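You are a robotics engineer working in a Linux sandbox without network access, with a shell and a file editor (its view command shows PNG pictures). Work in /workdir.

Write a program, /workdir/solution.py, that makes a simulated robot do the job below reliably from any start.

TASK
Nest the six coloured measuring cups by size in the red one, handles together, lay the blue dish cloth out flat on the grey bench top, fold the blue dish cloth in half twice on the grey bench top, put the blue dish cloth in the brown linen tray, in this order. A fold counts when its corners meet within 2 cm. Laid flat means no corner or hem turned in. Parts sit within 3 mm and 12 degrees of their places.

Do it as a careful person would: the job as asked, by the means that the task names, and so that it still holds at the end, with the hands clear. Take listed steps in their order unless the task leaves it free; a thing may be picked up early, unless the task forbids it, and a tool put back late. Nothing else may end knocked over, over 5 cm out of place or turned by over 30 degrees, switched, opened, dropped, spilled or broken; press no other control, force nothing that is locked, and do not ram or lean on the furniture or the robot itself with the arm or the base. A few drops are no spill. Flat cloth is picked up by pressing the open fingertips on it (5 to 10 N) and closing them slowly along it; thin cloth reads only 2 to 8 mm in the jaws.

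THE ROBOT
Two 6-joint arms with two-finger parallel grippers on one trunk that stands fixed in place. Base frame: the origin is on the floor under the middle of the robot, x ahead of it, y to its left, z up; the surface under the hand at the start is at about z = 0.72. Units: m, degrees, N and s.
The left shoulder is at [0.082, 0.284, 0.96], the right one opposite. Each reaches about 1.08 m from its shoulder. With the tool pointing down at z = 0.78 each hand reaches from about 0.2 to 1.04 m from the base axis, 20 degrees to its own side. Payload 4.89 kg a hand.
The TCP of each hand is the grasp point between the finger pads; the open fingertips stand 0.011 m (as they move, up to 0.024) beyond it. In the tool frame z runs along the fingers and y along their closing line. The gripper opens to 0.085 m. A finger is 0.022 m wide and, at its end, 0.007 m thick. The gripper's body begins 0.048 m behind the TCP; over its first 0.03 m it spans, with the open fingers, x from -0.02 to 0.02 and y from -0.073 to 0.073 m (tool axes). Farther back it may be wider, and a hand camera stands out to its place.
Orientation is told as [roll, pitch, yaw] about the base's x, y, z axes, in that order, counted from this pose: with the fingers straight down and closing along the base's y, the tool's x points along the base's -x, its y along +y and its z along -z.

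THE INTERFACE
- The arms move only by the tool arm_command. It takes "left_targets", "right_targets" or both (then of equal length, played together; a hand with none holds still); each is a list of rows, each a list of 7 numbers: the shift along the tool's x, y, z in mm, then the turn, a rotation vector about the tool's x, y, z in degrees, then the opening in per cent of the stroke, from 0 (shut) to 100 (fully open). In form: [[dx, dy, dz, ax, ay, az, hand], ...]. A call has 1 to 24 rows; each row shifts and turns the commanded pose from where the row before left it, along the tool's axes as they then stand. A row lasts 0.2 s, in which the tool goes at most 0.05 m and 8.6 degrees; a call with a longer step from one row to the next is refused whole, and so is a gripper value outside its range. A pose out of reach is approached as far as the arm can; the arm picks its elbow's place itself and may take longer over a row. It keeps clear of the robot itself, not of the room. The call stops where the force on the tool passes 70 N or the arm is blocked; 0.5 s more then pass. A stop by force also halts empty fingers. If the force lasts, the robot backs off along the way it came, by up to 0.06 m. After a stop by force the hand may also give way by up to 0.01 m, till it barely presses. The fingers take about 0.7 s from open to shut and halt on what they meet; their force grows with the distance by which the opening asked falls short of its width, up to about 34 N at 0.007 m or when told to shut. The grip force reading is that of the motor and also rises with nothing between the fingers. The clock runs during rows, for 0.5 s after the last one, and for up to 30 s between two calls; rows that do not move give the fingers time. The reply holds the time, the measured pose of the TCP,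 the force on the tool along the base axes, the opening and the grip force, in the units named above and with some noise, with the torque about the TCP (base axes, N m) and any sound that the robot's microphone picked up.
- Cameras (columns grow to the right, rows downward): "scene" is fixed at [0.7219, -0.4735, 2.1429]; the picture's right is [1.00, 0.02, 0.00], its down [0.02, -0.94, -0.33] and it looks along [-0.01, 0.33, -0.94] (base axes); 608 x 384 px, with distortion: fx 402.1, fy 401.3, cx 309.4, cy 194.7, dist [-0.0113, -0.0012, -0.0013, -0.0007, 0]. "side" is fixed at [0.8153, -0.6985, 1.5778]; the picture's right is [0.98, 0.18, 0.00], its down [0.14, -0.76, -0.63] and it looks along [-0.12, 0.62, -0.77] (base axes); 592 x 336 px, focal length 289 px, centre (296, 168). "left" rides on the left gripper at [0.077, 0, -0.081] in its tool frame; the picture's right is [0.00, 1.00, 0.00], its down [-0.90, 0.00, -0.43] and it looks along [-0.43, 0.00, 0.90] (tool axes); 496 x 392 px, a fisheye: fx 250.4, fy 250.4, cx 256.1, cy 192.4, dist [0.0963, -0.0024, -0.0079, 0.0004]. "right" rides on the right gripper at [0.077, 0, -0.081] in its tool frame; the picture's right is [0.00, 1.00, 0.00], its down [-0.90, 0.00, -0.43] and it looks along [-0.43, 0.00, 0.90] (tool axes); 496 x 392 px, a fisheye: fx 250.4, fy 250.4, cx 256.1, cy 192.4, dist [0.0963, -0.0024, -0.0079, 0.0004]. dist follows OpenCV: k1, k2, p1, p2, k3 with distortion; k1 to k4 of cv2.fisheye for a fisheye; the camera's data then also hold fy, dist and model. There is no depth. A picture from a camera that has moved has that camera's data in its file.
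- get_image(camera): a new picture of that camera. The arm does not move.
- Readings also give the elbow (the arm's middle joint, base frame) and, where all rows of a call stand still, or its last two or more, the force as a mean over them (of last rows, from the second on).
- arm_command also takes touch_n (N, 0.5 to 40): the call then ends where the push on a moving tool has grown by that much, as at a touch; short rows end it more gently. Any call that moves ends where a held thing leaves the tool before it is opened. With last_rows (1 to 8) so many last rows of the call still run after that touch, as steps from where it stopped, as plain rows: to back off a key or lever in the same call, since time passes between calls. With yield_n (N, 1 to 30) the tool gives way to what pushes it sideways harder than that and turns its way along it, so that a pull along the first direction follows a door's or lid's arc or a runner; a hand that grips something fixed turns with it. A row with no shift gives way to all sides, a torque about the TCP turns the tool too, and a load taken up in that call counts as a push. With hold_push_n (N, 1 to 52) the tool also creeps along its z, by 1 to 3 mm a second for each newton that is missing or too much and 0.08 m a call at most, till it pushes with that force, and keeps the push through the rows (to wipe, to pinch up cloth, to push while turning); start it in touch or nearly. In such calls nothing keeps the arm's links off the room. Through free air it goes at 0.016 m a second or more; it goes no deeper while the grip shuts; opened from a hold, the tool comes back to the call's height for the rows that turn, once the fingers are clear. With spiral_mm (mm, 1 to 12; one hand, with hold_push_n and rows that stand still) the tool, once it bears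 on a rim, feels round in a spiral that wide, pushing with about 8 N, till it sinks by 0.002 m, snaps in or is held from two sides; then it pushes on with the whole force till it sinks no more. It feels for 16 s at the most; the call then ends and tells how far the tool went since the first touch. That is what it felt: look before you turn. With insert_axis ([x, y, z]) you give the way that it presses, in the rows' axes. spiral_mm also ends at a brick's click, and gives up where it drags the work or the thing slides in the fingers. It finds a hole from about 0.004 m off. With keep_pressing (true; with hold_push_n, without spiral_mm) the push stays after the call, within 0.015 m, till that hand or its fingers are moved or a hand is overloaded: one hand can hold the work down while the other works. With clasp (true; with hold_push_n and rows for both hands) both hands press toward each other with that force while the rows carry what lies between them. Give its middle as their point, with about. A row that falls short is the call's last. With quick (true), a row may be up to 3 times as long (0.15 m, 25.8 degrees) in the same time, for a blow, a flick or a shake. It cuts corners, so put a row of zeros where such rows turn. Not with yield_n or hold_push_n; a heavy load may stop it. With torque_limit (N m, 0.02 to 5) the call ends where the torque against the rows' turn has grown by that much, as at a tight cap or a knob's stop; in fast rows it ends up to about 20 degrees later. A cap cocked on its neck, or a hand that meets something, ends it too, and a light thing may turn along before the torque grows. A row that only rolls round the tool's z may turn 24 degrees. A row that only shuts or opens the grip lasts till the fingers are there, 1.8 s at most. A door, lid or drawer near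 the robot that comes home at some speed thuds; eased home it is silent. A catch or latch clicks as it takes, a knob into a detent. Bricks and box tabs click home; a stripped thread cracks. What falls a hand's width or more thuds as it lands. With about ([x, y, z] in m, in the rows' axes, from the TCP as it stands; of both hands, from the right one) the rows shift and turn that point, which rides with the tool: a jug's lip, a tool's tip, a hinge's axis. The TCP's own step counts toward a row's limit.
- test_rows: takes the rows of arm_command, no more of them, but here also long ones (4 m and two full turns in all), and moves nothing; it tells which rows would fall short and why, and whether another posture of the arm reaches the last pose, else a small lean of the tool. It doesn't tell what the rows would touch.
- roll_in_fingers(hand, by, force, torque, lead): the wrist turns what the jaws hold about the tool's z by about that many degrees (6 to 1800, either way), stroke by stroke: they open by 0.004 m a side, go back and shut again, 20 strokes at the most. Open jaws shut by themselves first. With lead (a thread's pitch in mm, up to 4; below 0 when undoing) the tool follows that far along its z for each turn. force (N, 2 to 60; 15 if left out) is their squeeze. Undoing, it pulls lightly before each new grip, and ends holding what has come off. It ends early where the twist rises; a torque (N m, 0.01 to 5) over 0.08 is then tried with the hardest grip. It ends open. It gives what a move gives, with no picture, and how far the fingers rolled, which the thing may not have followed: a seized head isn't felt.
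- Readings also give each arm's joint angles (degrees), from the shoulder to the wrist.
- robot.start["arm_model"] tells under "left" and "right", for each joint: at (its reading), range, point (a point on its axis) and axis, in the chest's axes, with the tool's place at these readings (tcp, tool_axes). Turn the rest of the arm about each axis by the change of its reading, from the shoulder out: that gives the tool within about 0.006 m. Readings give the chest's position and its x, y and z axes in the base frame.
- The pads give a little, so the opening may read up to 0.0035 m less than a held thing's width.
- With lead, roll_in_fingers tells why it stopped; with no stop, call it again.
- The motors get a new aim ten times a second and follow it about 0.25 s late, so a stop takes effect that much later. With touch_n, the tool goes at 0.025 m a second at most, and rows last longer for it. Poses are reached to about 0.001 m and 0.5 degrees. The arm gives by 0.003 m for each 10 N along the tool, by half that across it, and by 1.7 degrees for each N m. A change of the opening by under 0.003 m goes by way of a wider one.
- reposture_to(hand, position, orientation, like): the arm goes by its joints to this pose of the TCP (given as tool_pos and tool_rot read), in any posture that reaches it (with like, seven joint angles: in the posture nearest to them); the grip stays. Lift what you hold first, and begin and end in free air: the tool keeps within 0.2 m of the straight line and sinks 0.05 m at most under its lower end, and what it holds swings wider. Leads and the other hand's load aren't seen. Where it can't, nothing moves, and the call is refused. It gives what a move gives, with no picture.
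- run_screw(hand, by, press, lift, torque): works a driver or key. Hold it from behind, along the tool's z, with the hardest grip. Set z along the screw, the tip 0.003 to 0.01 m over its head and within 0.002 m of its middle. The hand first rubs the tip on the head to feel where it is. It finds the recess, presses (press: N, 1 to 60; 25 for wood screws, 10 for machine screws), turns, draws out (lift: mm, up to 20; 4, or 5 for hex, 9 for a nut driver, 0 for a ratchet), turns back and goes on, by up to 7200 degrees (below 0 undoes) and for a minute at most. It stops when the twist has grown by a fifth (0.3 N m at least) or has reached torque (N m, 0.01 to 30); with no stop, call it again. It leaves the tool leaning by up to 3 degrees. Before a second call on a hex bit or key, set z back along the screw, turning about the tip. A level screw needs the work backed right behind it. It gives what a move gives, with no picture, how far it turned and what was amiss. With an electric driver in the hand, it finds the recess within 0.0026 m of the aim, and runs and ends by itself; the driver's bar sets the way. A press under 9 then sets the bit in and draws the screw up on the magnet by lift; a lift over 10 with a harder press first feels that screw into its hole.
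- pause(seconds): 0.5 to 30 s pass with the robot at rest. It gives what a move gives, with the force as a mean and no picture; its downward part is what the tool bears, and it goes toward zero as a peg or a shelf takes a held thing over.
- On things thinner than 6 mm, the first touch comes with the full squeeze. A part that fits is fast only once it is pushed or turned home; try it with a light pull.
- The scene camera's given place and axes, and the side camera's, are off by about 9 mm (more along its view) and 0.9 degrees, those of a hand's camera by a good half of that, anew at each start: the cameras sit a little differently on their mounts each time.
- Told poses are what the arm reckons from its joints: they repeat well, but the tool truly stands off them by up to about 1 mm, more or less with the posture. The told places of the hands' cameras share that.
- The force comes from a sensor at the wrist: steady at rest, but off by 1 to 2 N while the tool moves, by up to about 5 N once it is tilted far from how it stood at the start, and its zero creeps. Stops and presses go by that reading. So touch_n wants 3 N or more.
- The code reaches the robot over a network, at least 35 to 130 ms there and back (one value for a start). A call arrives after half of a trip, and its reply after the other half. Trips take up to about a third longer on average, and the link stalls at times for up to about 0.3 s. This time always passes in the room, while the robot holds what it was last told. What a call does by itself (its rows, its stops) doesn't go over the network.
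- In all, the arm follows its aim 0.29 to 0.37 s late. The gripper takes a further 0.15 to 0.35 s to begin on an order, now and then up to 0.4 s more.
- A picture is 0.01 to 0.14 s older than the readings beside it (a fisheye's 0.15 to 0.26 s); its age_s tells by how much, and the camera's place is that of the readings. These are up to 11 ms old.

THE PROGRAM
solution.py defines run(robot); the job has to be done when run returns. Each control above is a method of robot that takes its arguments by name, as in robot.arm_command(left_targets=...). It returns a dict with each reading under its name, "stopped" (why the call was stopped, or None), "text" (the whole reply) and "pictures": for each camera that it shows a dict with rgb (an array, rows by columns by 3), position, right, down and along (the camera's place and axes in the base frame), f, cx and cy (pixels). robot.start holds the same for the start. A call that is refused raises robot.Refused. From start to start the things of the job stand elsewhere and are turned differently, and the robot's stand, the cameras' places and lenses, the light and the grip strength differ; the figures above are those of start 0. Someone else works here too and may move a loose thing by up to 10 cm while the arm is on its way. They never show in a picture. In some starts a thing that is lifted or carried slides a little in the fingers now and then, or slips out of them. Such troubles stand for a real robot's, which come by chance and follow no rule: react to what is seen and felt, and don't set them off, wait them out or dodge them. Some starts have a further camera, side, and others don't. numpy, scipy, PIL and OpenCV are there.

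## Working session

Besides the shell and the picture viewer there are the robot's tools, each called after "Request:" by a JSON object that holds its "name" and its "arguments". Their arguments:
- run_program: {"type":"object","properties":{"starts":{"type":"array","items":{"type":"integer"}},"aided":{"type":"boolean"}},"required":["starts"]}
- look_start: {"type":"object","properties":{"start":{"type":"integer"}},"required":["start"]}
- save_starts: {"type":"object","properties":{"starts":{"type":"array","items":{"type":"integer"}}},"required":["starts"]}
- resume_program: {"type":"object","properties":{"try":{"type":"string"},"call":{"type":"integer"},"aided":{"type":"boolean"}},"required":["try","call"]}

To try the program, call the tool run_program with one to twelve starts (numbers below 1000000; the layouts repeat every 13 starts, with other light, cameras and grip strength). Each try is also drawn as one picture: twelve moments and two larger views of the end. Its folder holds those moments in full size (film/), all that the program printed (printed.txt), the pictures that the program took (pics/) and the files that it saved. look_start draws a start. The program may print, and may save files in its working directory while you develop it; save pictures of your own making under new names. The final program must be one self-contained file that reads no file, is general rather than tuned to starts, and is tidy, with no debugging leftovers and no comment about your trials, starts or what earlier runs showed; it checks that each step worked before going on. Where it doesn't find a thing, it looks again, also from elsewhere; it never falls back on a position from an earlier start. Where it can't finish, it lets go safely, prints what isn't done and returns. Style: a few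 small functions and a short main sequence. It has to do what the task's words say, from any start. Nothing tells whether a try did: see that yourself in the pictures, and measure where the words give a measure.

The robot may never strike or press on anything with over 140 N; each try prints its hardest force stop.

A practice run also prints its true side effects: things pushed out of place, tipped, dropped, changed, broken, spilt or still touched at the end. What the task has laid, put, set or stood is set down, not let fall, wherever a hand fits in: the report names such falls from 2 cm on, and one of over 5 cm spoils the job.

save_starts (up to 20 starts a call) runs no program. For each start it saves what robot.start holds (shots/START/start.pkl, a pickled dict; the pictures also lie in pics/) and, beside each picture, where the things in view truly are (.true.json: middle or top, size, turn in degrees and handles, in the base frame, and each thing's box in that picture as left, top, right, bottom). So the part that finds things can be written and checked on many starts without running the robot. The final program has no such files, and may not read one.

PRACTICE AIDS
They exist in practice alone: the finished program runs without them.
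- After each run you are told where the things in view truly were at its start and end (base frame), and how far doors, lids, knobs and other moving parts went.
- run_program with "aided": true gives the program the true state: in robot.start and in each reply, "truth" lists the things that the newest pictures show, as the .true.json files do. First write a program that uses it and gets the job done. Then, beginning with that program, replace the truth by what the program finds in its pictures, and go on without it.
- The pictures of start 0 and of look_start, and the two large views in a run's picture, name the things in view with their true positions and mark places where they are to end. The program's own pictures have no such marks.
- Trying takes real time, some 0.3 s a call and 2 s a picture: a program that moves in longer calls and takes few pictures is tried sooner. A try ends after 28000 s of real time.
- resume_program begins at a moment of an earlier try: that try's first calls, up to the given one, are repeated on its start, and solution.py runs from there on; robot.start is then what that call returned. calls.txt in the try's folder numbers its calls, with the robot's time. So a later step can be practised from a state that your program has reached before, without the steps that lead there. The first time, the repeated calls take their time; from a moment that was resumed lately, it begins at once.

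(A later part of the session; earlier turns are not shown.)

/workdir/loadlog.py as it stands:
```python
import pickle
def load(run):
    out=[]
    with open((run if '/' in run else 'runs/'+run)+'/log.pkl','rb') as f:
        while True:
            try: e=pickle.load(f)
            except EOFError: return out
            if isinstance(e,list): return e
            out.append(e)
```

```bash
cd /workdir && ls && wc -l src/*.py solution.py && cat mk.sh
```

```text
an.py
bites.py
closeups.py
corners.py
crop.py
data.py
e1.py
e2.py
ed.py
fl.sh
holds.py
laid1.py
lay.py
layers.py
lib0.py
lint.py
loadlog.py
logsheet.py
mk.sh
mock.py
old
orient.py
ph.sh
pics
row.py
runs
sheet.py
shots
sm.sh
solution.py
src
st.sh
stacks.py
stackset.pkl
stackset.py
start0
t10.py
t11.py
t12.py
t13.py
t14.py
t15.py
t16.py
t17.py
t18.py
t19.py
t2.py
t20.py
t21.py
t22.py
t23.py
t3.py
t4.py
t5.py
t6.py
t7.py
t8.py
t9.py
t_cup.py
tips.pkl
tipset.py
tipshow.py
tiptest.py
tops.py
trays.py
tuck.py
tuck2.py
view
zoom.py
   153 src/base.py
   103 src/bench.py
    65 src/calib.py
    51 src/cam.py
   253 src/cloth_do.py
   197 src/cloth_see.py
   319 src/cup_do.py
   198 src/cup_see.py
   192 src/dbg.py
    10 src/expA.py
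    19 src/expB.py
    21 src/expC.py
    17 src/expD.py
    29 src/expE.py
    30 src/expF.py
    15 src/expG.py
    52 src/expH.py
     6 src/expI.py
    18 src/expJ.py
    14 src/expK.py
    27 src/expL.py
     7 src/expM.py
    29 src/expN.py
    26 src/expO.py
    10 src/expP.py
    15 src/expQ.py
    32 src/exph.py
    41 src/eyes.py
   126 src/flat.py
   229 src/fold.py
    36 src/main.py
    59 src/reach.py
  2032 solution.py
  4431 total
#!/bin/bash
# mk.sh extra files...  -> solution.py ; lib0.py
cd /workdir
CORE="src/base.py src/cam.py src/reach.py src/calib.py src/eyes.py src/cup_see.py src/bench.py src/cup_do.py src/cloth_see.py src/cloth_do.py src/fold.py src/flat.py"
cat $CORE > lib0.py
cat $CORE "$@" > solution.py
python -c "import ast;ast.parse(open('solution.py').read())"
python lint.py
```

Request:
{"name": "run_program", "arguments": {"starts": [255,256,257,258,259,260,261,262,263,264,265,266], "aided": true}}

```text
start 255: the program ran to its end; ended at 551 s after 259 calls; force stops 0; side effects: none; picture: runs/063_start255/film.png
truly, at the start (base frame, m): orange nesting cup middle [0.727, 0.342, 0.76], turned -90.0 degrees; yellow nesting cup middle [0.509, 0.376, 0.76], turned -108.0 degrees; green nesting cup middle [0.874, 0.315, 0.748], turned -17.0 degrees; blue nesting cup middle [0.623, 0.336, 0.76], turned -90.0 degrees; purple nesting cup middle [0.552, 0.186, 0.76], turned 148.0 degrees; blue dish cloth middle [0.712, -0.09, 0.744], its own corners [[0.659, -0.12, 0.721], [0.708, -0.211, 0.721], [0.734, -0.145, 0.721], [0.715, 0.06, 0.721]], 23% lying open; grey bench top top [0.789, -0.04, 0.72], turned -90.0 degrees; linen tray top [0.728, -0.39, 0.725], turned -75.0 degrees; red nesting cup middle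 [0.675, 0.245, 0.76], turned 90.0 degrees; drying board middle [0.644, 0.295, 0.726], turned -90.0 degrees; brown linen tray middle [0.728, -0.39, 0.735], turned -75.0 degrees
truly, at the end (base frame, m): orange nesting cup middle [0.675, 0.246, 0.764], turned 90.0 degrees; yellow nesting cup middle [0.675, 0.248, 0.768], turned 90.0 degrees; green nesting cup middle [0.675, 0.25, 0.772], turned 90.0 degrees; blue nesting cup middle [0.675, 0.252, 0.776], turned 90.0 degrees; purple nesting cup middle [0.676, 0.255, 0.78], turned 90.0 degrees; blue dish cloth middle [0.73, -0.392, 0.731], its own corners [[0.786, -0.3, 0.73], [0.786, -0.296, 0.728], [0.778, -0.282, 0.726], [0.791, -0.309, 0.73]], 26% lying open; grey bench top top [0.789, -0.04, 0.72], turned -90.0 degrees; linen tray top [0.729, -0.392, 0.725], turned -75.0 degrees; drying board middle [0.644, 0.295, 0.726], turned -90.0 degrees; red nesting cup middle [0.675, 0.245, 0.76], turned 90.0 degrees; brown linen tray middle [0.729, -0.392, 0.735], turned -75.0 degrees; door lever middle [0.339, 0.772, 1.021], turned to -0.0 degrees (shut 0.0, open 40.0)
truly, parts that move: door lever turns from 0 (shut) to 40 (open) degrees: -0 at the start, -0 to -0 on the way, -0 at the end

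start 256: the program ran to its end; ended at 503 s after 255 calls; force stops 0; side effects: none; picture: runs/063_start256/film.png
truly, at the start (base frame, m): orange nesting cup middle [0.761, 0.472, 0.75], turned 44.0 degrees; yellow nesting cup middle [0.505, 0.433, 0.76], turned 84.0 degrees; green nesting cup middle [0.873, 0.241, 0.748], turned 22.0 degrees; blue nesting cup middle [0.623, 0.336, 0.76], turned -90.0 degrees; purple nesting cup middle [0.53, 0.255, 0.76], turned 104.0 degrees; blue dish cloth middle [0.726, -0.073, 0.745], its own corners [[0.673, -0.088, 0.721], [0.732, -0.165, 0.721], [0.756, -0.129, 0.721], [0.743, 0.065, 0.721]], 21% lying open; grey bench top top [0.789, -0.04, 0.72], turned -90.0 degrees; linen tray top [0.648, -0.357, 0.725], turned -79.0 degrees; red nesting cup middle [0.675, 0.245, 0.76], turned 90.0 degrees; drying board middle [0.644, 0.295, 0.726], turned -90.0 degrees; brown linen tray middle [0.648, -0.357, 0.735], turned -79.0 degrees
truly, at the end (base frame, m): orange nesting cup middle [0.65, 0.234, 0.764], turned 85.0 degrees; yellow nesting cup middle [0.65, 0.236, 0.768], turned 84.0 degrees; green nesting cup middle [0.65, 0.238, 0.772], turned 85.0 degrees; blue nesting cup middle [0.649, 0.24, 0.776], turned 84.0 degrees; purple nesting cup middle [0.649, 0.242, 0.78], turned 85.0 degrees; blue dish cloth middle [0.646, -0.344, 0.728], its own corners [[0.703, -0.247, 0.727], [0.701, -0.245, 0.728], [0.704, -0.254, 0.733], [0.707, -0.248, 0.726]], 27% lying open; grey bench top top [0.789, -0.04, 0.72], turned -90.0 degrees; linen tray top [0.648, -0.357, 0.725], turned -79.0 degrees; brown linen tray middle [0.648, -0.357, 0.735], turned -79.0 degrees; drying board middle [0.626, 0.287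, 0.726], turned -95.0 degrees; red nesting cup middle [0.649, 0.232, 0.76], turned 84.0 degrees
truly, parts that move: door lever turns from 0 (shut) to 40 (open) degrees: -0 at the start, -0 to -0 on the way, -0 at the end

start 257: the program ran to its end; ended at 559 s after 267 calls; force stops 0; side effects: none; picture: runs/063_start257/film.png
truly, at the start (base frame, m): orange nesting cup middle [0.85, 0.413, 0.76], turned 28.0 degrees; yellow nesting cup middle [0.583, 0.335, 0.76], turned 100.0 degrees; green nesting cup middle [0.971, 0.199, 0.745], turned 11.0 degrees; blue nesting cup middle [0.723, 0.337, 0.76], turned -90.0 degrees; purple nesting cup middle [0.683, 0.182, 0.76], turned -98.0 degrees; blue dish cloth middle [0.744, -0.044, 0.744], its own corners [[0.686, -0.055, 0.721], [0.726, -0.139, 0.721], [0.78, -0.11, 0.721], [0.755, 0.094, 0.731]], 20% lying open; grey bench top top [0.889, -0.04, 0.72], turned -90.0 degrees; linen tray top [0.796, -0.427, 0.725], turned -70.0 degrees; red nesting cup middle [0.775, 0.246, 0.76], turned 90.0 degrees; drying board middle [0.744, 0.295, 0.726], turned -90.0 degrees
truly, at the end (base frame, m): orange nesting cup middle [0.775, 0.246, 0.764], turned 90.0 degrees; yellow nesting cup middle [0.776, 0.25, 0.768], turned 89.0 degrees; green nesting cup middle [0.776, 0.251, 0.772], turned 90.0 degrees; blue nesting cup middle [0.776, 0.254, 0.776], turned 89.0 degrees; purple nesting cup middle [0.775, 0.255, 0.78], turned 90.0 degrees; blue dish cloth middle [0.794, -0.425, 0.729], its own corners [[0.837, -0.323, 0.726], [0.839, -0.33, 0.743], [0.839, -0.322, 0.733], [0.838, -0.32, 0.727]], 26% lying open; grey bench top top [0.889, -0.04, 0.72], turned -90.0 degrees; linen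 tray top [0.796, -0.427, 0.725], turned -70.0 degrees; drying board middle [0.744, 0.295, 0.726], turned -90.0 degrees; door lever middle [0.439, 0.772, 1.021], turned to -0.0 degrees (shut 0.0, open 40.0); brown linen tray middle [0.796, -0.427, 0.735], turned -70.0 degrees; red nesting cup middle [0.775, 0.245, 0.76], turned 90.0 degrees
truly, parts that move: door lever turns from 0 (shut) to 40 (open) degrees: -0 at the start, -0 to -0 on the way, -0 at the end

start 258: the program ran to its end; ended at 536 s after 245 calls; force stops 0; side effects: none; picture: runs/063_start258/film.png
truly, at the start (base frame, m): orange nesting cup middle [0.85, 0.443, 0.756], turned -9.0 degrees; yellow nesting cup middle [0.588, 0.375, 0.76], turned 86.0 degrees; green nesting cup middle [0.863, 0.166, 0.76], turned -91.0 degrees; blue nesting cup middle [0.716, 0.415, 0.76], turned 83.0 degrees; purple nesting cup middle [0.624, 0.184, 0.76], turned -179.0 degrees; blue dish cloth middle [0.716, -0.066, 0.742], its own corners [[0.662, -0.059, 0.721], [0.678, -0.152, 0.721], [0.703, -0.136, 0.722], [0.819, 0.02, 0.721]], 22% lying open; grey bench top top [0.889, -0.04, 0.72], turned -90.0 degrees; linen tray top [0.87, -0.423, 0.725], turned -121.0 degrees; drying board middle [0.744, 0.295, 0.726], turned -90.0 degrees; red nesting cup middle [0.775, 0.245, 0.76], turned 90.0 degrees; door lever middle [0.439, 0.772, 1.021], turned to -0.0 degrees (shut 0.0, open 40.0)
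truly, at the end (base frame, m): orange nesting cup middle [0.775, 0.248, 0.764], turned 91.0 degrees; yellow nesting cup middle [0.776, 0.25, 0.768], turned 90.0 degrees; green nesting cup middle [0.777, 0.252, 0.772], turned 89.0 degrees; blue nesting cup middle [0.777, 0.254, 0.776], turned 89.0 degrees; purple nesting cup middle [0.776, 0.257, 0.78], turned 90.0 degrees; blue dish cloth middle [0.885, -0.417, 0.729], its own corners [[0.876, -0.307, 0.736], [0.872, -0.305, 0.726], [0.876, -0.305, 0.727], [0.871, -0.306, 0.733]], 26% lying open; grey bench top top [0.889, -0.04, 0.72], turned -90.0 degrees; linen tray top [0.87, -0.423, 0.725], turned -121.0 degrees; drying board middle [0.744, 0.295, 0.726], turned -90.0 degrees; door lever middle [0.439, 0.772, 1.021], turned to -0.0 degrees (shut 0.0, open 40.0); red nesting cup middle [0.775, 0.245, 0.76], turned 90.0 degrees; brown linen tray middle [0.87, -0.423, 0.735], turned -121.0 degrees
truly, parts that move: door lever turns from 0 (shut) to 40 (open) degrees: -0 at the start, -0 to -0 on the way, -0 at the end

start 259: the program ran to its end; ended at 536 s after 259 calls; force stops 0; side effects: none; picture: runs/063_start259/film.png
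truly, at the start (base frame, m): orange nesting cup middle [0.727, 0.342, 0.76], turned -90.0 degrees; yellow nesting cup middle [0.491, 0.425, 0.76], turned 95.0 degrees; green nesting cup middle [0.876, 0.231, 0.738], turned -14.0 degrees; blue nesting cup middle [0.623, 0.336, 0.76], turned -90.0 degrees; purple nesting cup middle [0.511, 0.265, 0.76], turned 161.0 degrees; blue dish cloth middle [0.609, -0.072, 0.744], its own corners [[0.556, -0.075, 0.721], [0.601, -0.155, 0.721], [0.615, -0.127, 0.721], [0.649, 0.063, 0.721]], 22% lying open; grey bench top top [0.789, -0.04, 0.72], turned -90.0 degrees; linen tray top [0.727, -0.394, 0.725], turned -124.0 degrees; drying board middle [0.644, 0.295, 0.726], turned -90.0 degrees; red nesting cup middle [0.675, 0.245, 0.76], turned 90.0 degrees; brown linen tray middle [0.727, -0.394, 0.735], turned -124.0 degrees
truly, at the end (base frame, m): orange nesting cup middle [0.675, 0.246, 0.764], turned 90.0 degrees; yellow nesting cup middle [0.675, 0.248, 0.768], turned 89.0 degrees; green nesting cup middle [0.675, 0.249, 0.772], turned 90.0 degrees; blue nesting cup middle [0.676, 0.251, 0.776], turned 90.0 degrees; purple nesting cup middle [0.675, 0.254, 0.78], turned 90.0 degrees; blue dish cloth middle [0.719, -0.377, 0.729], its own corners [[0.695, -0.266, 0.728], [0.697, -0.265, 0.727], [0.7, -0.265, 0.726], [0.698, -0.27, 0.73]], 26% lying open; grey bench top top [0.789, -0.04, 0.72], turned -90.0 degrees; linen tray top [0.727, -0.394, 0.725], turned -124.0 degrees; drying board middle [0.644, 0.295, 0.726], turned -90.0 degrees; red nesting cup middle [0.675, 0.245, 0.76], turned 90.0 degrees; brown linen tray middle [0.727, -0.394, 0.735], turned -124.0 degrees
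truly, parts that move: door lever turns from 0 (shut) to 40 (open) degrees: -0 at the start, -0 to -0 on the way, -0 at the end

start 260: the program ran to its end; ended at 1325 s after 543 calls; force stops 0; side effects: none; picture: runs/063_start260/film.png
truly, at the start (base frame, m): orange nesting cup middle [0.797, 0.457, 0.748], turned 177.0 degrees; yellow nesting cup middle [0.599, 0.431, 0.758], turned -48.0 degrees; green nesting cup middle [0.904, 0.325, 0.76], turned 19.0 degrees; blue nesting cup middle [0.723, 0.336, 0.76], turned -90.0 degrees; purple nesting cup middle [0.671, 0.255, 0.76], turned 90.0 degrees; blue dish cloth middle [0.705, -0.099, 0.743], its own corners [[0.649, -0.088, 0.721], [0.642, -0.199, 0.721], [0.696, -0.16, 0.721], [0.766, 0.028, 0.721]], 22% lying open; grey bench top top [0.889, -0.04, 0.72], turned -90.0 degrees; linen tray top [0.818, -0.374, 0.725], turned -75.0 degrees; drying board middle [0.744, 0.295, 0.726], turned -90.0 degrees; red nesting cup middle [0.775, 0.245, 0.76], turned 90.0 degrees
truly, at the end (base frame, m): orange nesting cup middle [0.776, 0.248, 0.764], turned 89.0 degrees; yellow nesting cup middle [0.776, 0.251, 0.768], turned 89.0 degrees; green nesting cup middle [0.776, 0.253, 0.772], turned 90.0 degrees; blue nesting cup middle [0.776, 0.256, 0.776], turned 90.0 degrees; purple nesting cup middle [0.776, 0.258, 0.78], turned 90.0 degrees; blue dish cloth middle [0.688, -0.025, 0.721], its own corners [[0.852, -0.196, 0.721], [0.859, 0.133, 0.726], [0.528, 0.145, 0.727], [0.528, -0.181, 0.707]], 99% lying open; grey bench top top [0.889, -0.04, 0.72], turned -90.0 degrees; linen tray top [0.818, -0.374, 0.725], turned -75.0 degrees; drying board middle [0.744, 0.295,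 0.726], turned -90.0 degrees; red nesting cup middle [0.775, 0.245, 0.76], turned 90.0 degrees; brown linen tray middle [0.818, -0.374, 0.735], turned -75.0 degrees
Once more, since the corners of a fold don't meet.
Once more, since the cloth's end isn't in both hands.
Stopped, since time. Not done: lay the cloth out flat, fold it twice, put it in the tray.

start 261: the program ran to its end; ended at 451 s after 224 calls; force stops 0; side effects: none; picture: runs/063_start261/film.png
truly, at the start (base frame, m): orange nesting cup middle [0.764, 0.463, 0.75], turned 46.0 degrees; yellow nesting cup middle [0.519, 0.34, 0.76], turned -90.0 degrees; green nesting cup middle [0.827, 0.186, 0.76], turned -31.0 degrees; blue nesting cup middle [0.623, 0.336, 0.76], turned -90.0 degrees; purple nesting cup middle [0.571, 0.255, 0.76], turned 90.0 degrees; blue dish cloth middle [0.612, -0.096, 0.741], its own corners [[0.55, -0.092, 0.721], [0.564, -0.186, 0.721], [0.636, -0.17, 0.721], [0.697, 0.012, 0.721]], 22% lying open; grey bench top top [0.789, -0.04, 0.72], turned -90.0 degrees; linen tray top [0.718, -0.419, 0.725], turned -90.0 degrees; red nesting cup middle [0.675, 0.245, 0.76], turned 90.0 degrees; drying board middle [0.644, 0.295, 0.726], turned -90.0 degrees; brown linen tray middle [0.718, -0.419, 0.735], turned -90.0 degrees
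truly, at the end (base frame, m): orange nesting cup middle [0.675, 0.246, 0.764], turned 90.0 degrees; yellow nesting cup middle [0.676, 0.249, 0.768], turned 90.0 degrees; green nesting cup middle [0.676, 0.251, 0.772], turned 90.0 degrees; blue nesting cup middle [0.676, 0.252, 0.776], turned 90.0 degrees; purple nesting cup middle [0.676, 0.254, 0.78], turned 90.0 degrees; blue dish cloth middle [0.719, -0.417, 0.729], its own corners [[0.799, -0.337, 0.726], [0.793, -0.34, 0.731], [0.797, -0.335, 0.729], [0.8, -0.336, 0.728]], 26% lying open; grey bench top top [0.789, -0.04, 0.72], turned -90.0 degrees; linen tray top [0.719, -0.421, 0.725], turned -90.0 degrees; drying board middle [0.644, 0.295, 0.726], turned -90.0 degrees; brown linen tray middle [0.719, -0.421, 0.735], turned -90.0 degrees; red nesting cup middle [0.675, 0.245, 0.76], turned 90.0 degrees

start 262: the program ran to its end; ended at 645 s after 289 calls; force stops 0; side effects: none; picture: runs/063_start262/film.png
truly, at the start (base frame, m): orange nesting cup middle [0.727, 0.442, 0.76], turned -90.0 degrees; yellow nesting cup middle [0.491, 0.374, 0.76], turned -71.0 degrees; green nesting cup middle [0.808, 0.251, 0.748], turned 16.0 degrees; blue nesting cup middle [0.623, 0.436, 0.76], turned -90.0 degrees; purple nesting cup middle [0.522, 0.221, 0.748], turned -130.0 degrees; blue dish cloth middle [0.646, -0.014, 0.74], its own corners [[0.592, -0.044, 0.721], [0.643, -0.118, 0.721], [0.68, -0.081, 0.721], [0.668, 0.14, 0.721]], 23% lying open; grey bench top top [0.789, 0.06, 0.72], turned -90.0 degrees; linen tray top [0.749, -0.273, 0.725], turned -67.0 degrees; brown linen tray middle [0.749, -0.273, 0.735], turned -67.0 degrees; red nesting cup middle [0.675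, 0.345, 0.76], turned 90.0 degrees; drying board middle [0.644, 0.395, 0.726], turned -90.0 degrees
truly, at the end (base frame, m): orange nesting cup middle [0.675, 0.347, 0.764], turned 90.0 degrees; yellow nesting cup middle [0.675, 0.349, 0.768], turned 90.0 degrees; green nesting cup middle [0.676, 0.349, 0.772], turned 90.0 degrees; blue nesting cup middle [0.676, 0.352, 0.776], turned 90.0 degrees; purple nesting cup middle [0.677, 0.354, 0.78], turned 89.0 degrees; blue dish cloth middle [0.742, -0.271, 0.729], its own corners [[0.784, -0.167, 0.726], [0.785, -0.17, 0.73], [0.785, -0.165, 0.728], [0.782, -0.164, 0.727]], 27% lying open; grey bench top top [0.789, 0.06, 0.72], turned -90.0 degrees; linen tray top [0.749, -0.273, 0.725], turned -67.0 degrees; red nesting cup middle [0.675, 0.345, 0.76], turned 90.0 degrees; drying board middle [0.644, 0.395, 0.726], turned -90.0 degrees; brown linen tray middle [0.749, -0.273, 0.735], turned -67.0 degrees

start 263: the program ran to its end; ended at 741 s after 325 calls; force stops 0; side effects: none; picture: runs/063_start263/film.png
truly, at the start (base frame, m): orange nesting cup middle [0.777, 0.392, 0.76], turned -90.0 degrees; yellow nesting cup middle [0.557, 0.446, 0.76], turned 18.0 degrees; green nesting cup middle [0.87, 0.181, 0.748], turned -15.0 degrees; blue nesting cup middle [0.673, 0.386, 0.76], turned -90.0 degrees; purple nesting cup middle [0.605, 0.278, 0.76], turned 2.0 degrees; blue dish cloth middle [0.627, -0.032, 0.74], its own corners [[0.583, -0.053, 0.721], [0.633, -0.136, 0.721], [0.658, -0.094, 0.722], [0.652, 0.131, 0.723]], 24% lying open; grey bench top top [0.839, 0.01, 0.72], turned -90.0 degrees; linen tray top [0.717, -0.298, 0.725], turned -85.0 degrees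; brown linen tray middle [0.717, -0.298, 0.735], turned -85.0 degrees; drying board middle [0.694, 0.345, 0.726], turned -90.0 degrees; red nesting cup middle [0.725, 0.295, 0.76], turned 90.0 degrees
truly, at the end (base frame, m): orange nesting cup middle [0.725, 0.296, 0.764], turned 90.0 degrees; yellow nesting cup middle [0.725, 0.298, 0.768], turned 90.0 degrees; green nesting cup middle [0.725, 0.301, 0.772], turned 90.0 degrees; blue nesting cup middle [0.726, 0.302, 0.776], turned 90.0 degrees; purple nesting cup middle [0.726, 0.305, 0.78], turned 90.0 degrees; blue dish cloth middle [0.717, -0.299, 0.729], its own corners [[0.78, -0.205, 0.729], [0.782, -0.205, 0.727], [0.781, -0.204, 0.726], [0.785, -0.213, 0.731]], 26% lying open; grey bench top top [0.839, 0.01, 0.72], turned -90.0 degrees; linen tray top [0.717, -0.298, 0.725], turned -85.0 degrees; drying board middle [0.694, 0.345, 0.726], turned -90.0 degrees; red nesting cup middle [0.725, 0.295, 0.76], turned 90.0 degrees; brown linen tray middle [0.717, -0.298, 0.735], turned -85.0 degrees
truly, parts that move: door lever turns from 0 (shut) to 40 (open) degrees: -0 at the start, -0 to -0 on the way, -0 at the end

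start 264: the program ran to its end; ended at 592 s after 282 calls; force stops 0; side effects: none; picture: runs/063_start264/film.png
truly, at the start (base frame, m): orange nesting cup middle [0.889, 0.425, 0.76], turned 139.0 degrees; yellow nesting cup middle [0.608, 0.478, 0.747], turned 95.0 degrees; green nesting cup middle [0.946, 0.225, 0.748], turned -94.0 degrees; blue nesting cup middle [0.722, 0.42, 0.76], turned 100.0 degrees; purple nesting cup middle [0.671, 0.255, 0.76], turned 90.0 degrees; blue dish cloth middle [0.816, -0.108, 0.741], its own corners [[0.771, -0.133, 0.721], [0.848, -0.199, 0.721], [0.855, -0.168, 0.724], [0.787, 0.044, 0.721]], 23% lying open; grey bench top top [0.889, -0.04, 0.72], turned -90.0 degrees; linen tray top [0.884, -0.346, 0.725], turned -101.0 degrees; drying board middle [0.744, 0.295, 0.726], turned -90.0 degrees; red nesting cup middle [0.775, 0.245, 0.76], turned 90.0 degrees; brown linen tray middle [0.884, -0.346, 0.735], turned -101.0 degrees
truly, at the end (base frame, m): orange nesting cup middle [0.776, 0.246, 0.764], turned 90.0 degrees; yellow nesting cup middle [0.775, 0.248, 0.768], turned 91.0 degrees; green nesting cup middle [0.776, 0.25, 0.772], turned 90.0 degrees; blue nesting cup middle [0.776, 0.251, 0.776], turned 90.0 degrees; purple nesting cup middle [0.776, 0.253, 0.78], turned 89.0 degrees; blue dish cloth middle [0.881, -0.333, 0.729], its own corners [[0.974, -0.264, 0.726], [0.973, -0.287, 0.73], [0.97, -0.262, 0.73], [0.974, -0.263, 0.727]], 26% lying open; grey bench top top [0.889, -0.04, 0.72], turned -90.0 degrees; linen tray top [0.884, -0.346, 0.725], turned -101.0 degrees; drying board middle [0.744, 0.295, 0.726], turned -90.0 degrees; red nesting cup middle [0.775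, 0.245, 0.76], turned 90.0 degrees

start 265: the program ran to its end; ended at 1170 s after 510 calls; force stops 0; side effects: none; picture: runs/063_start265/film.png
truly, at the start (base frame, m): orange nesting cup middle [0.862, 0.414, 0.76], turned 3.0 degrees; yellow nesting cup middle [0.605, 0.402, 0.76], turned -27.0 degrees; green nesting cup middle [0.915, 0.224, 0.76], turned -33.0 degrees; blue nesting cup middle [0.723, 0.336, 0.76], turned -90.0 degrees; purple nesting cup middle [0.615, 0.231, 0.76], turned 102.0 degrees; blue dish cloth middle [0.709, -0.074, 0.743], its own corners [[0.656, -0.065, 0.721], [0.662, -0.158, 0.721], [0.694, -0.155, 0.721], [0.805, 0.047, 0.721]], 23% lying open; grey bench top top [0.889, -0.04, 0.72], turned -90.0 degrees; linen tray top [0.832, -0.434, 0.725], turned -128.0 degrees; drying board middle [0.744, 0.295, 0.726], turned -90.0 degrees; red nesting cup middle [0.775, 0.245, 0.76], turned 90.0 degrees; door lever middle [0.439, 0.772, 1.021], turned to -0.0 degrees (shut 0.0, open 40.0)
truly, at the end (base frame, m): orange nesting cup middle [0.775, 0.246, 0.764], turned 90.0 degrees; yellow nesting cup middle [0.775, 0.249, 0.768], turned 89.0 degrees; green nesting cup middle [0.774, 0.25, 0.772], turned 90.0 degrees; blue nesting cup middle [0.774, 0.253, 0.776], turned 90.0 degrees; purple nesting cup middle [0.774, 0.253, 0.78], turned 90.0 degrees; blue dish cloth middle [0.828, -0.426, 0.729], its own corners [[0.817, -0.314, 0.727], [0.813, -0.314, 0.731], [0.82, -0.316, 0.731], [0.819, -0.313, 0.726]], 27% lying open; grey bench top top [0.889, -0.04, 0.72], turned -90.0 degrees; linen tray top [0.832, -0.434, 0.725], turned -128.0 degrees; drying board middle [0.744, 0.295, 0.726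], turned -90.0 degrees; door lever middle [0.439, 0.772, 1.021], turned to -0.0 degrees (shut 0.0, open 40.0); red nesting cup middle [0.775, 0.245, 0.76], turned 90.0 degrees; brown linen tray middle [0.832, -0.434, 0.735], turned -128.0 degrees
truly, parts that move: door lever turns from 0 (shut) to 40 (open) degrees: -0 at the start, -0 to -0 on the way, -0 at the end
Once more, since the corners of a fold don't meet.
Once more, since the corners of a fold don't meet.
Once more, since the hem has rolled over in the jaws.

start 266: the program ran to its end; ended at 489 s after 239 calls; force stops 0; side effects: none; picture: runs/063_start266/film.png
truly, at the start (base frame, m): orange nesting cup middle [0.682, 0.491, 0.76], turned 75.0 degrees; yellow nesting cup middle [0.459, 0.408, 0.76], turned -128.0 degrees; green nesting cup middle [0.78, 0.254, 0.76], turned 40.0 degrees; blue nesting cup middle [0.573, 0.386, 0.76], turned -90.0 degrees; purple nesting cup middle [0.506, 0.228, 0.76], turned -131.0 degrees; blue dish cloth middle [0.64, -0.016, 0.744], its own corners [[0.579, -0.019, 0.721], [0.61, -0.12, 0.721], [0.645, -0.099, 0.721], [0.682, 0.144, 0.725]], 22% lying open; grey bench top top [0.739, 0.01, 0.72], turned -90.0 degrees; linen tray top [0.591, -0.346, 0.725], turned -65.0 degrees; red nesting cup middle [0.625, 0.295, 0.76], turned 90.0 degrees; drying board middle [0.594, 0.345, 0.726], turned -90.0 degrees; brown linen tray middle [0.591, -0.346, 0.735], turned -65.0 degrees
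truly, at the end (base frame, m): orange nesting cup middle [0.625, 0.297, 0.764], turned 90.0 degrees; yellow nesting cup middle [0.625, 0.3, 0.768], turned 90.0 degrees; green nesting cup middle [0.626, 0.302, 0.772], turned 89.0 degrees; blue nesting cup middle [0.626, 0.304, 0.776], turned 89.0 degrees; purple nesting cup middle [0.625, 0.307, 0.78], turned 90.0 degrees; blue dish cloth middle [0.59, -0.333, 0.729], its own corners [[0.632, -0.228, 0.726], [0.628, -0.236, 0.742], [0.627, -0.226, 0.728], [0.63, -0.227, 0.727]], 26% lying open; grey bench top top [0.739, 0.01, 0.72], turned -90.0 degrees; linen tray top [0.591, -0.346, 0.725], turned -65.0 degrees; brown linen tray middle [0.591, -0.346, 0.735], turned -65.0 degrees; drying board middle [0.594, 0.345, 0.726], turned -90.0 degrees; red nesting cup middle [0.625, 0.295, 0.76], turned 90.0 degrees
```

```bash
cd /workdir && cat st.sh && python orient.py runs/063_* 2>&1 | tail -30
```

```text
#!/bin/bash
# st.sh rundirs: compact story of a try
for d in "$@"; do echo "== $d"; awk '/^NESTED/{on=1} on' $d/out.txt | grep -v '^ \|^pinch\|^taut\|^HAUL\|^TAB\|^CN\|^Type\|^$' | python -c "
import sys,re
out=[]
for l in sys.stdin:
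    l=l.rstrip(); w=l.split()
    if w[0]=='SEE':
        if w[3]=='box': continue
        m=re.search(r'facing (-?\d)',l)
        out.append('%s%s:%d%s'%(w[3][0],w[1],float(w[7])*100,{'0':'C','1':'H'}.get(m[1],'') if m else ''))
    elif w[0]=='CLOSE': out.append('[%s t%d %s %s]'%(w[1],float(w[2]),w[3],w[4]))
    elif w[0]=='stroke': out.append('s')
    elif w[0]=='nostroke': out.append('NOs')
    elif w[0]=='FLIPPED': out.append('FLIP')
    elif w[0]=='PH':
        if w[2] in('fold1','fold2','tray'): out.append('%s%s=%s'%(w[2],w[1],l.split('|')[-1].split()[0]))
    elif w[0]=='BOX': continue
    elif w[0]=='FLAT': out.append('\n  FLAT'+l[4:l.index('err')])
    elif w[0]=='!!SHORT': out.append('!!(%s %s)'%(w[1],w[2]))
    else: out.append(l[:70]+'\n ')
print(' '.join(out))
"; done
063t255 pair0-3 f1= 4 | f2   0   0 -10  -2 =12 | slid   0   0 -10  -2 =12 | taken   0   0 -10  -2 =12  12.4| tray  -8   8 -22 -12 =30  11.5
063t256 pair0-3 f1=11 | f2   1  -1  -5   4 =11 | slid   1  -1  -5   4 =11 | taken   0   0  -4   4 =11  5.9| tray   1  -1  -6   3 =11  5.0
063t257 pair0-3 f1= 6 | f2  -1   1  -6  -1 =19 | slid  -1   1  -6  -1 =19 | taken  -1   1  -7  -1 =19  6.9| tray   2  -2  -8  -2 =19  5.9
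063t258 pair0-3 f1= 3 | f2   0   0  -3  -1 =13 | slid   0   0  -4  -2 =12 | taken   0   0  -5  -1 =12  14.0| tray  -2   2  -3   2 =11  6.4
063t259 pair0-3 f1= 5 | f2   0   0  -1   2 = 8 | slid   0   0  -2   2 = 7 | taken   0   0  -1   2 = 6  7.2| tray   1  -1  -2   2 = 7  6.1
063t261 pair0-3 f1= 5 | f2   0   0  -4  -1 = 8 | slid   0   0  -4  -1 = 7 | taken   0   0  -4  -1 = 7  5.9| tray   0   0  -4   2 = 9  3.9
063t262 pair0-3 f1= 5 | f2   2  -2  -6  -2 = 9 | slid   2  -2  -7  -2 =10 | taken   2  -2  -6  -2 = 9  5.6| tray   2  -2  -6   0 = 7  5.2
063t263 pair0-3 f1= 3 | f2   0   0  -4   0 = 9 | slid   0   0  -6   0 = 9 | taken   0   0  -8   0 =11  14.8| tray   0   0  -8   0 =11  8.1
063t264 pair0-3 f1= 3 | f2  -2   2  -4  -4 = 8 | slid  -2   2  -4  -4 = 8 | taken  -2   2  -4  -4 = 8  13.2| tray   0   0 -24   0 =25  3.6
063t265 pair0-3 f1= 3 | f2                     | slid                     | taken                     None| tray                     None
063t265 pair0-3 f1= 5 | f2                     | slid                     | taken                     None| tray                     None
063t265 pair0-3 f1=23 | f2   8  -8  10  14 =26 | slid   8  -8   8  14 =26 | taken   8  -8   9  13 =25  6.1| tray   0   0  -2   4 = 8  4.5
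063t266 pair0-3 f1= 8 | f2   0   0  -6   2 =19 | slid  -1   1  -7   1 =18 | taken   0   0  -8   0 =18  6.5| tray   1  -1  -7   3 =18  4.7
```

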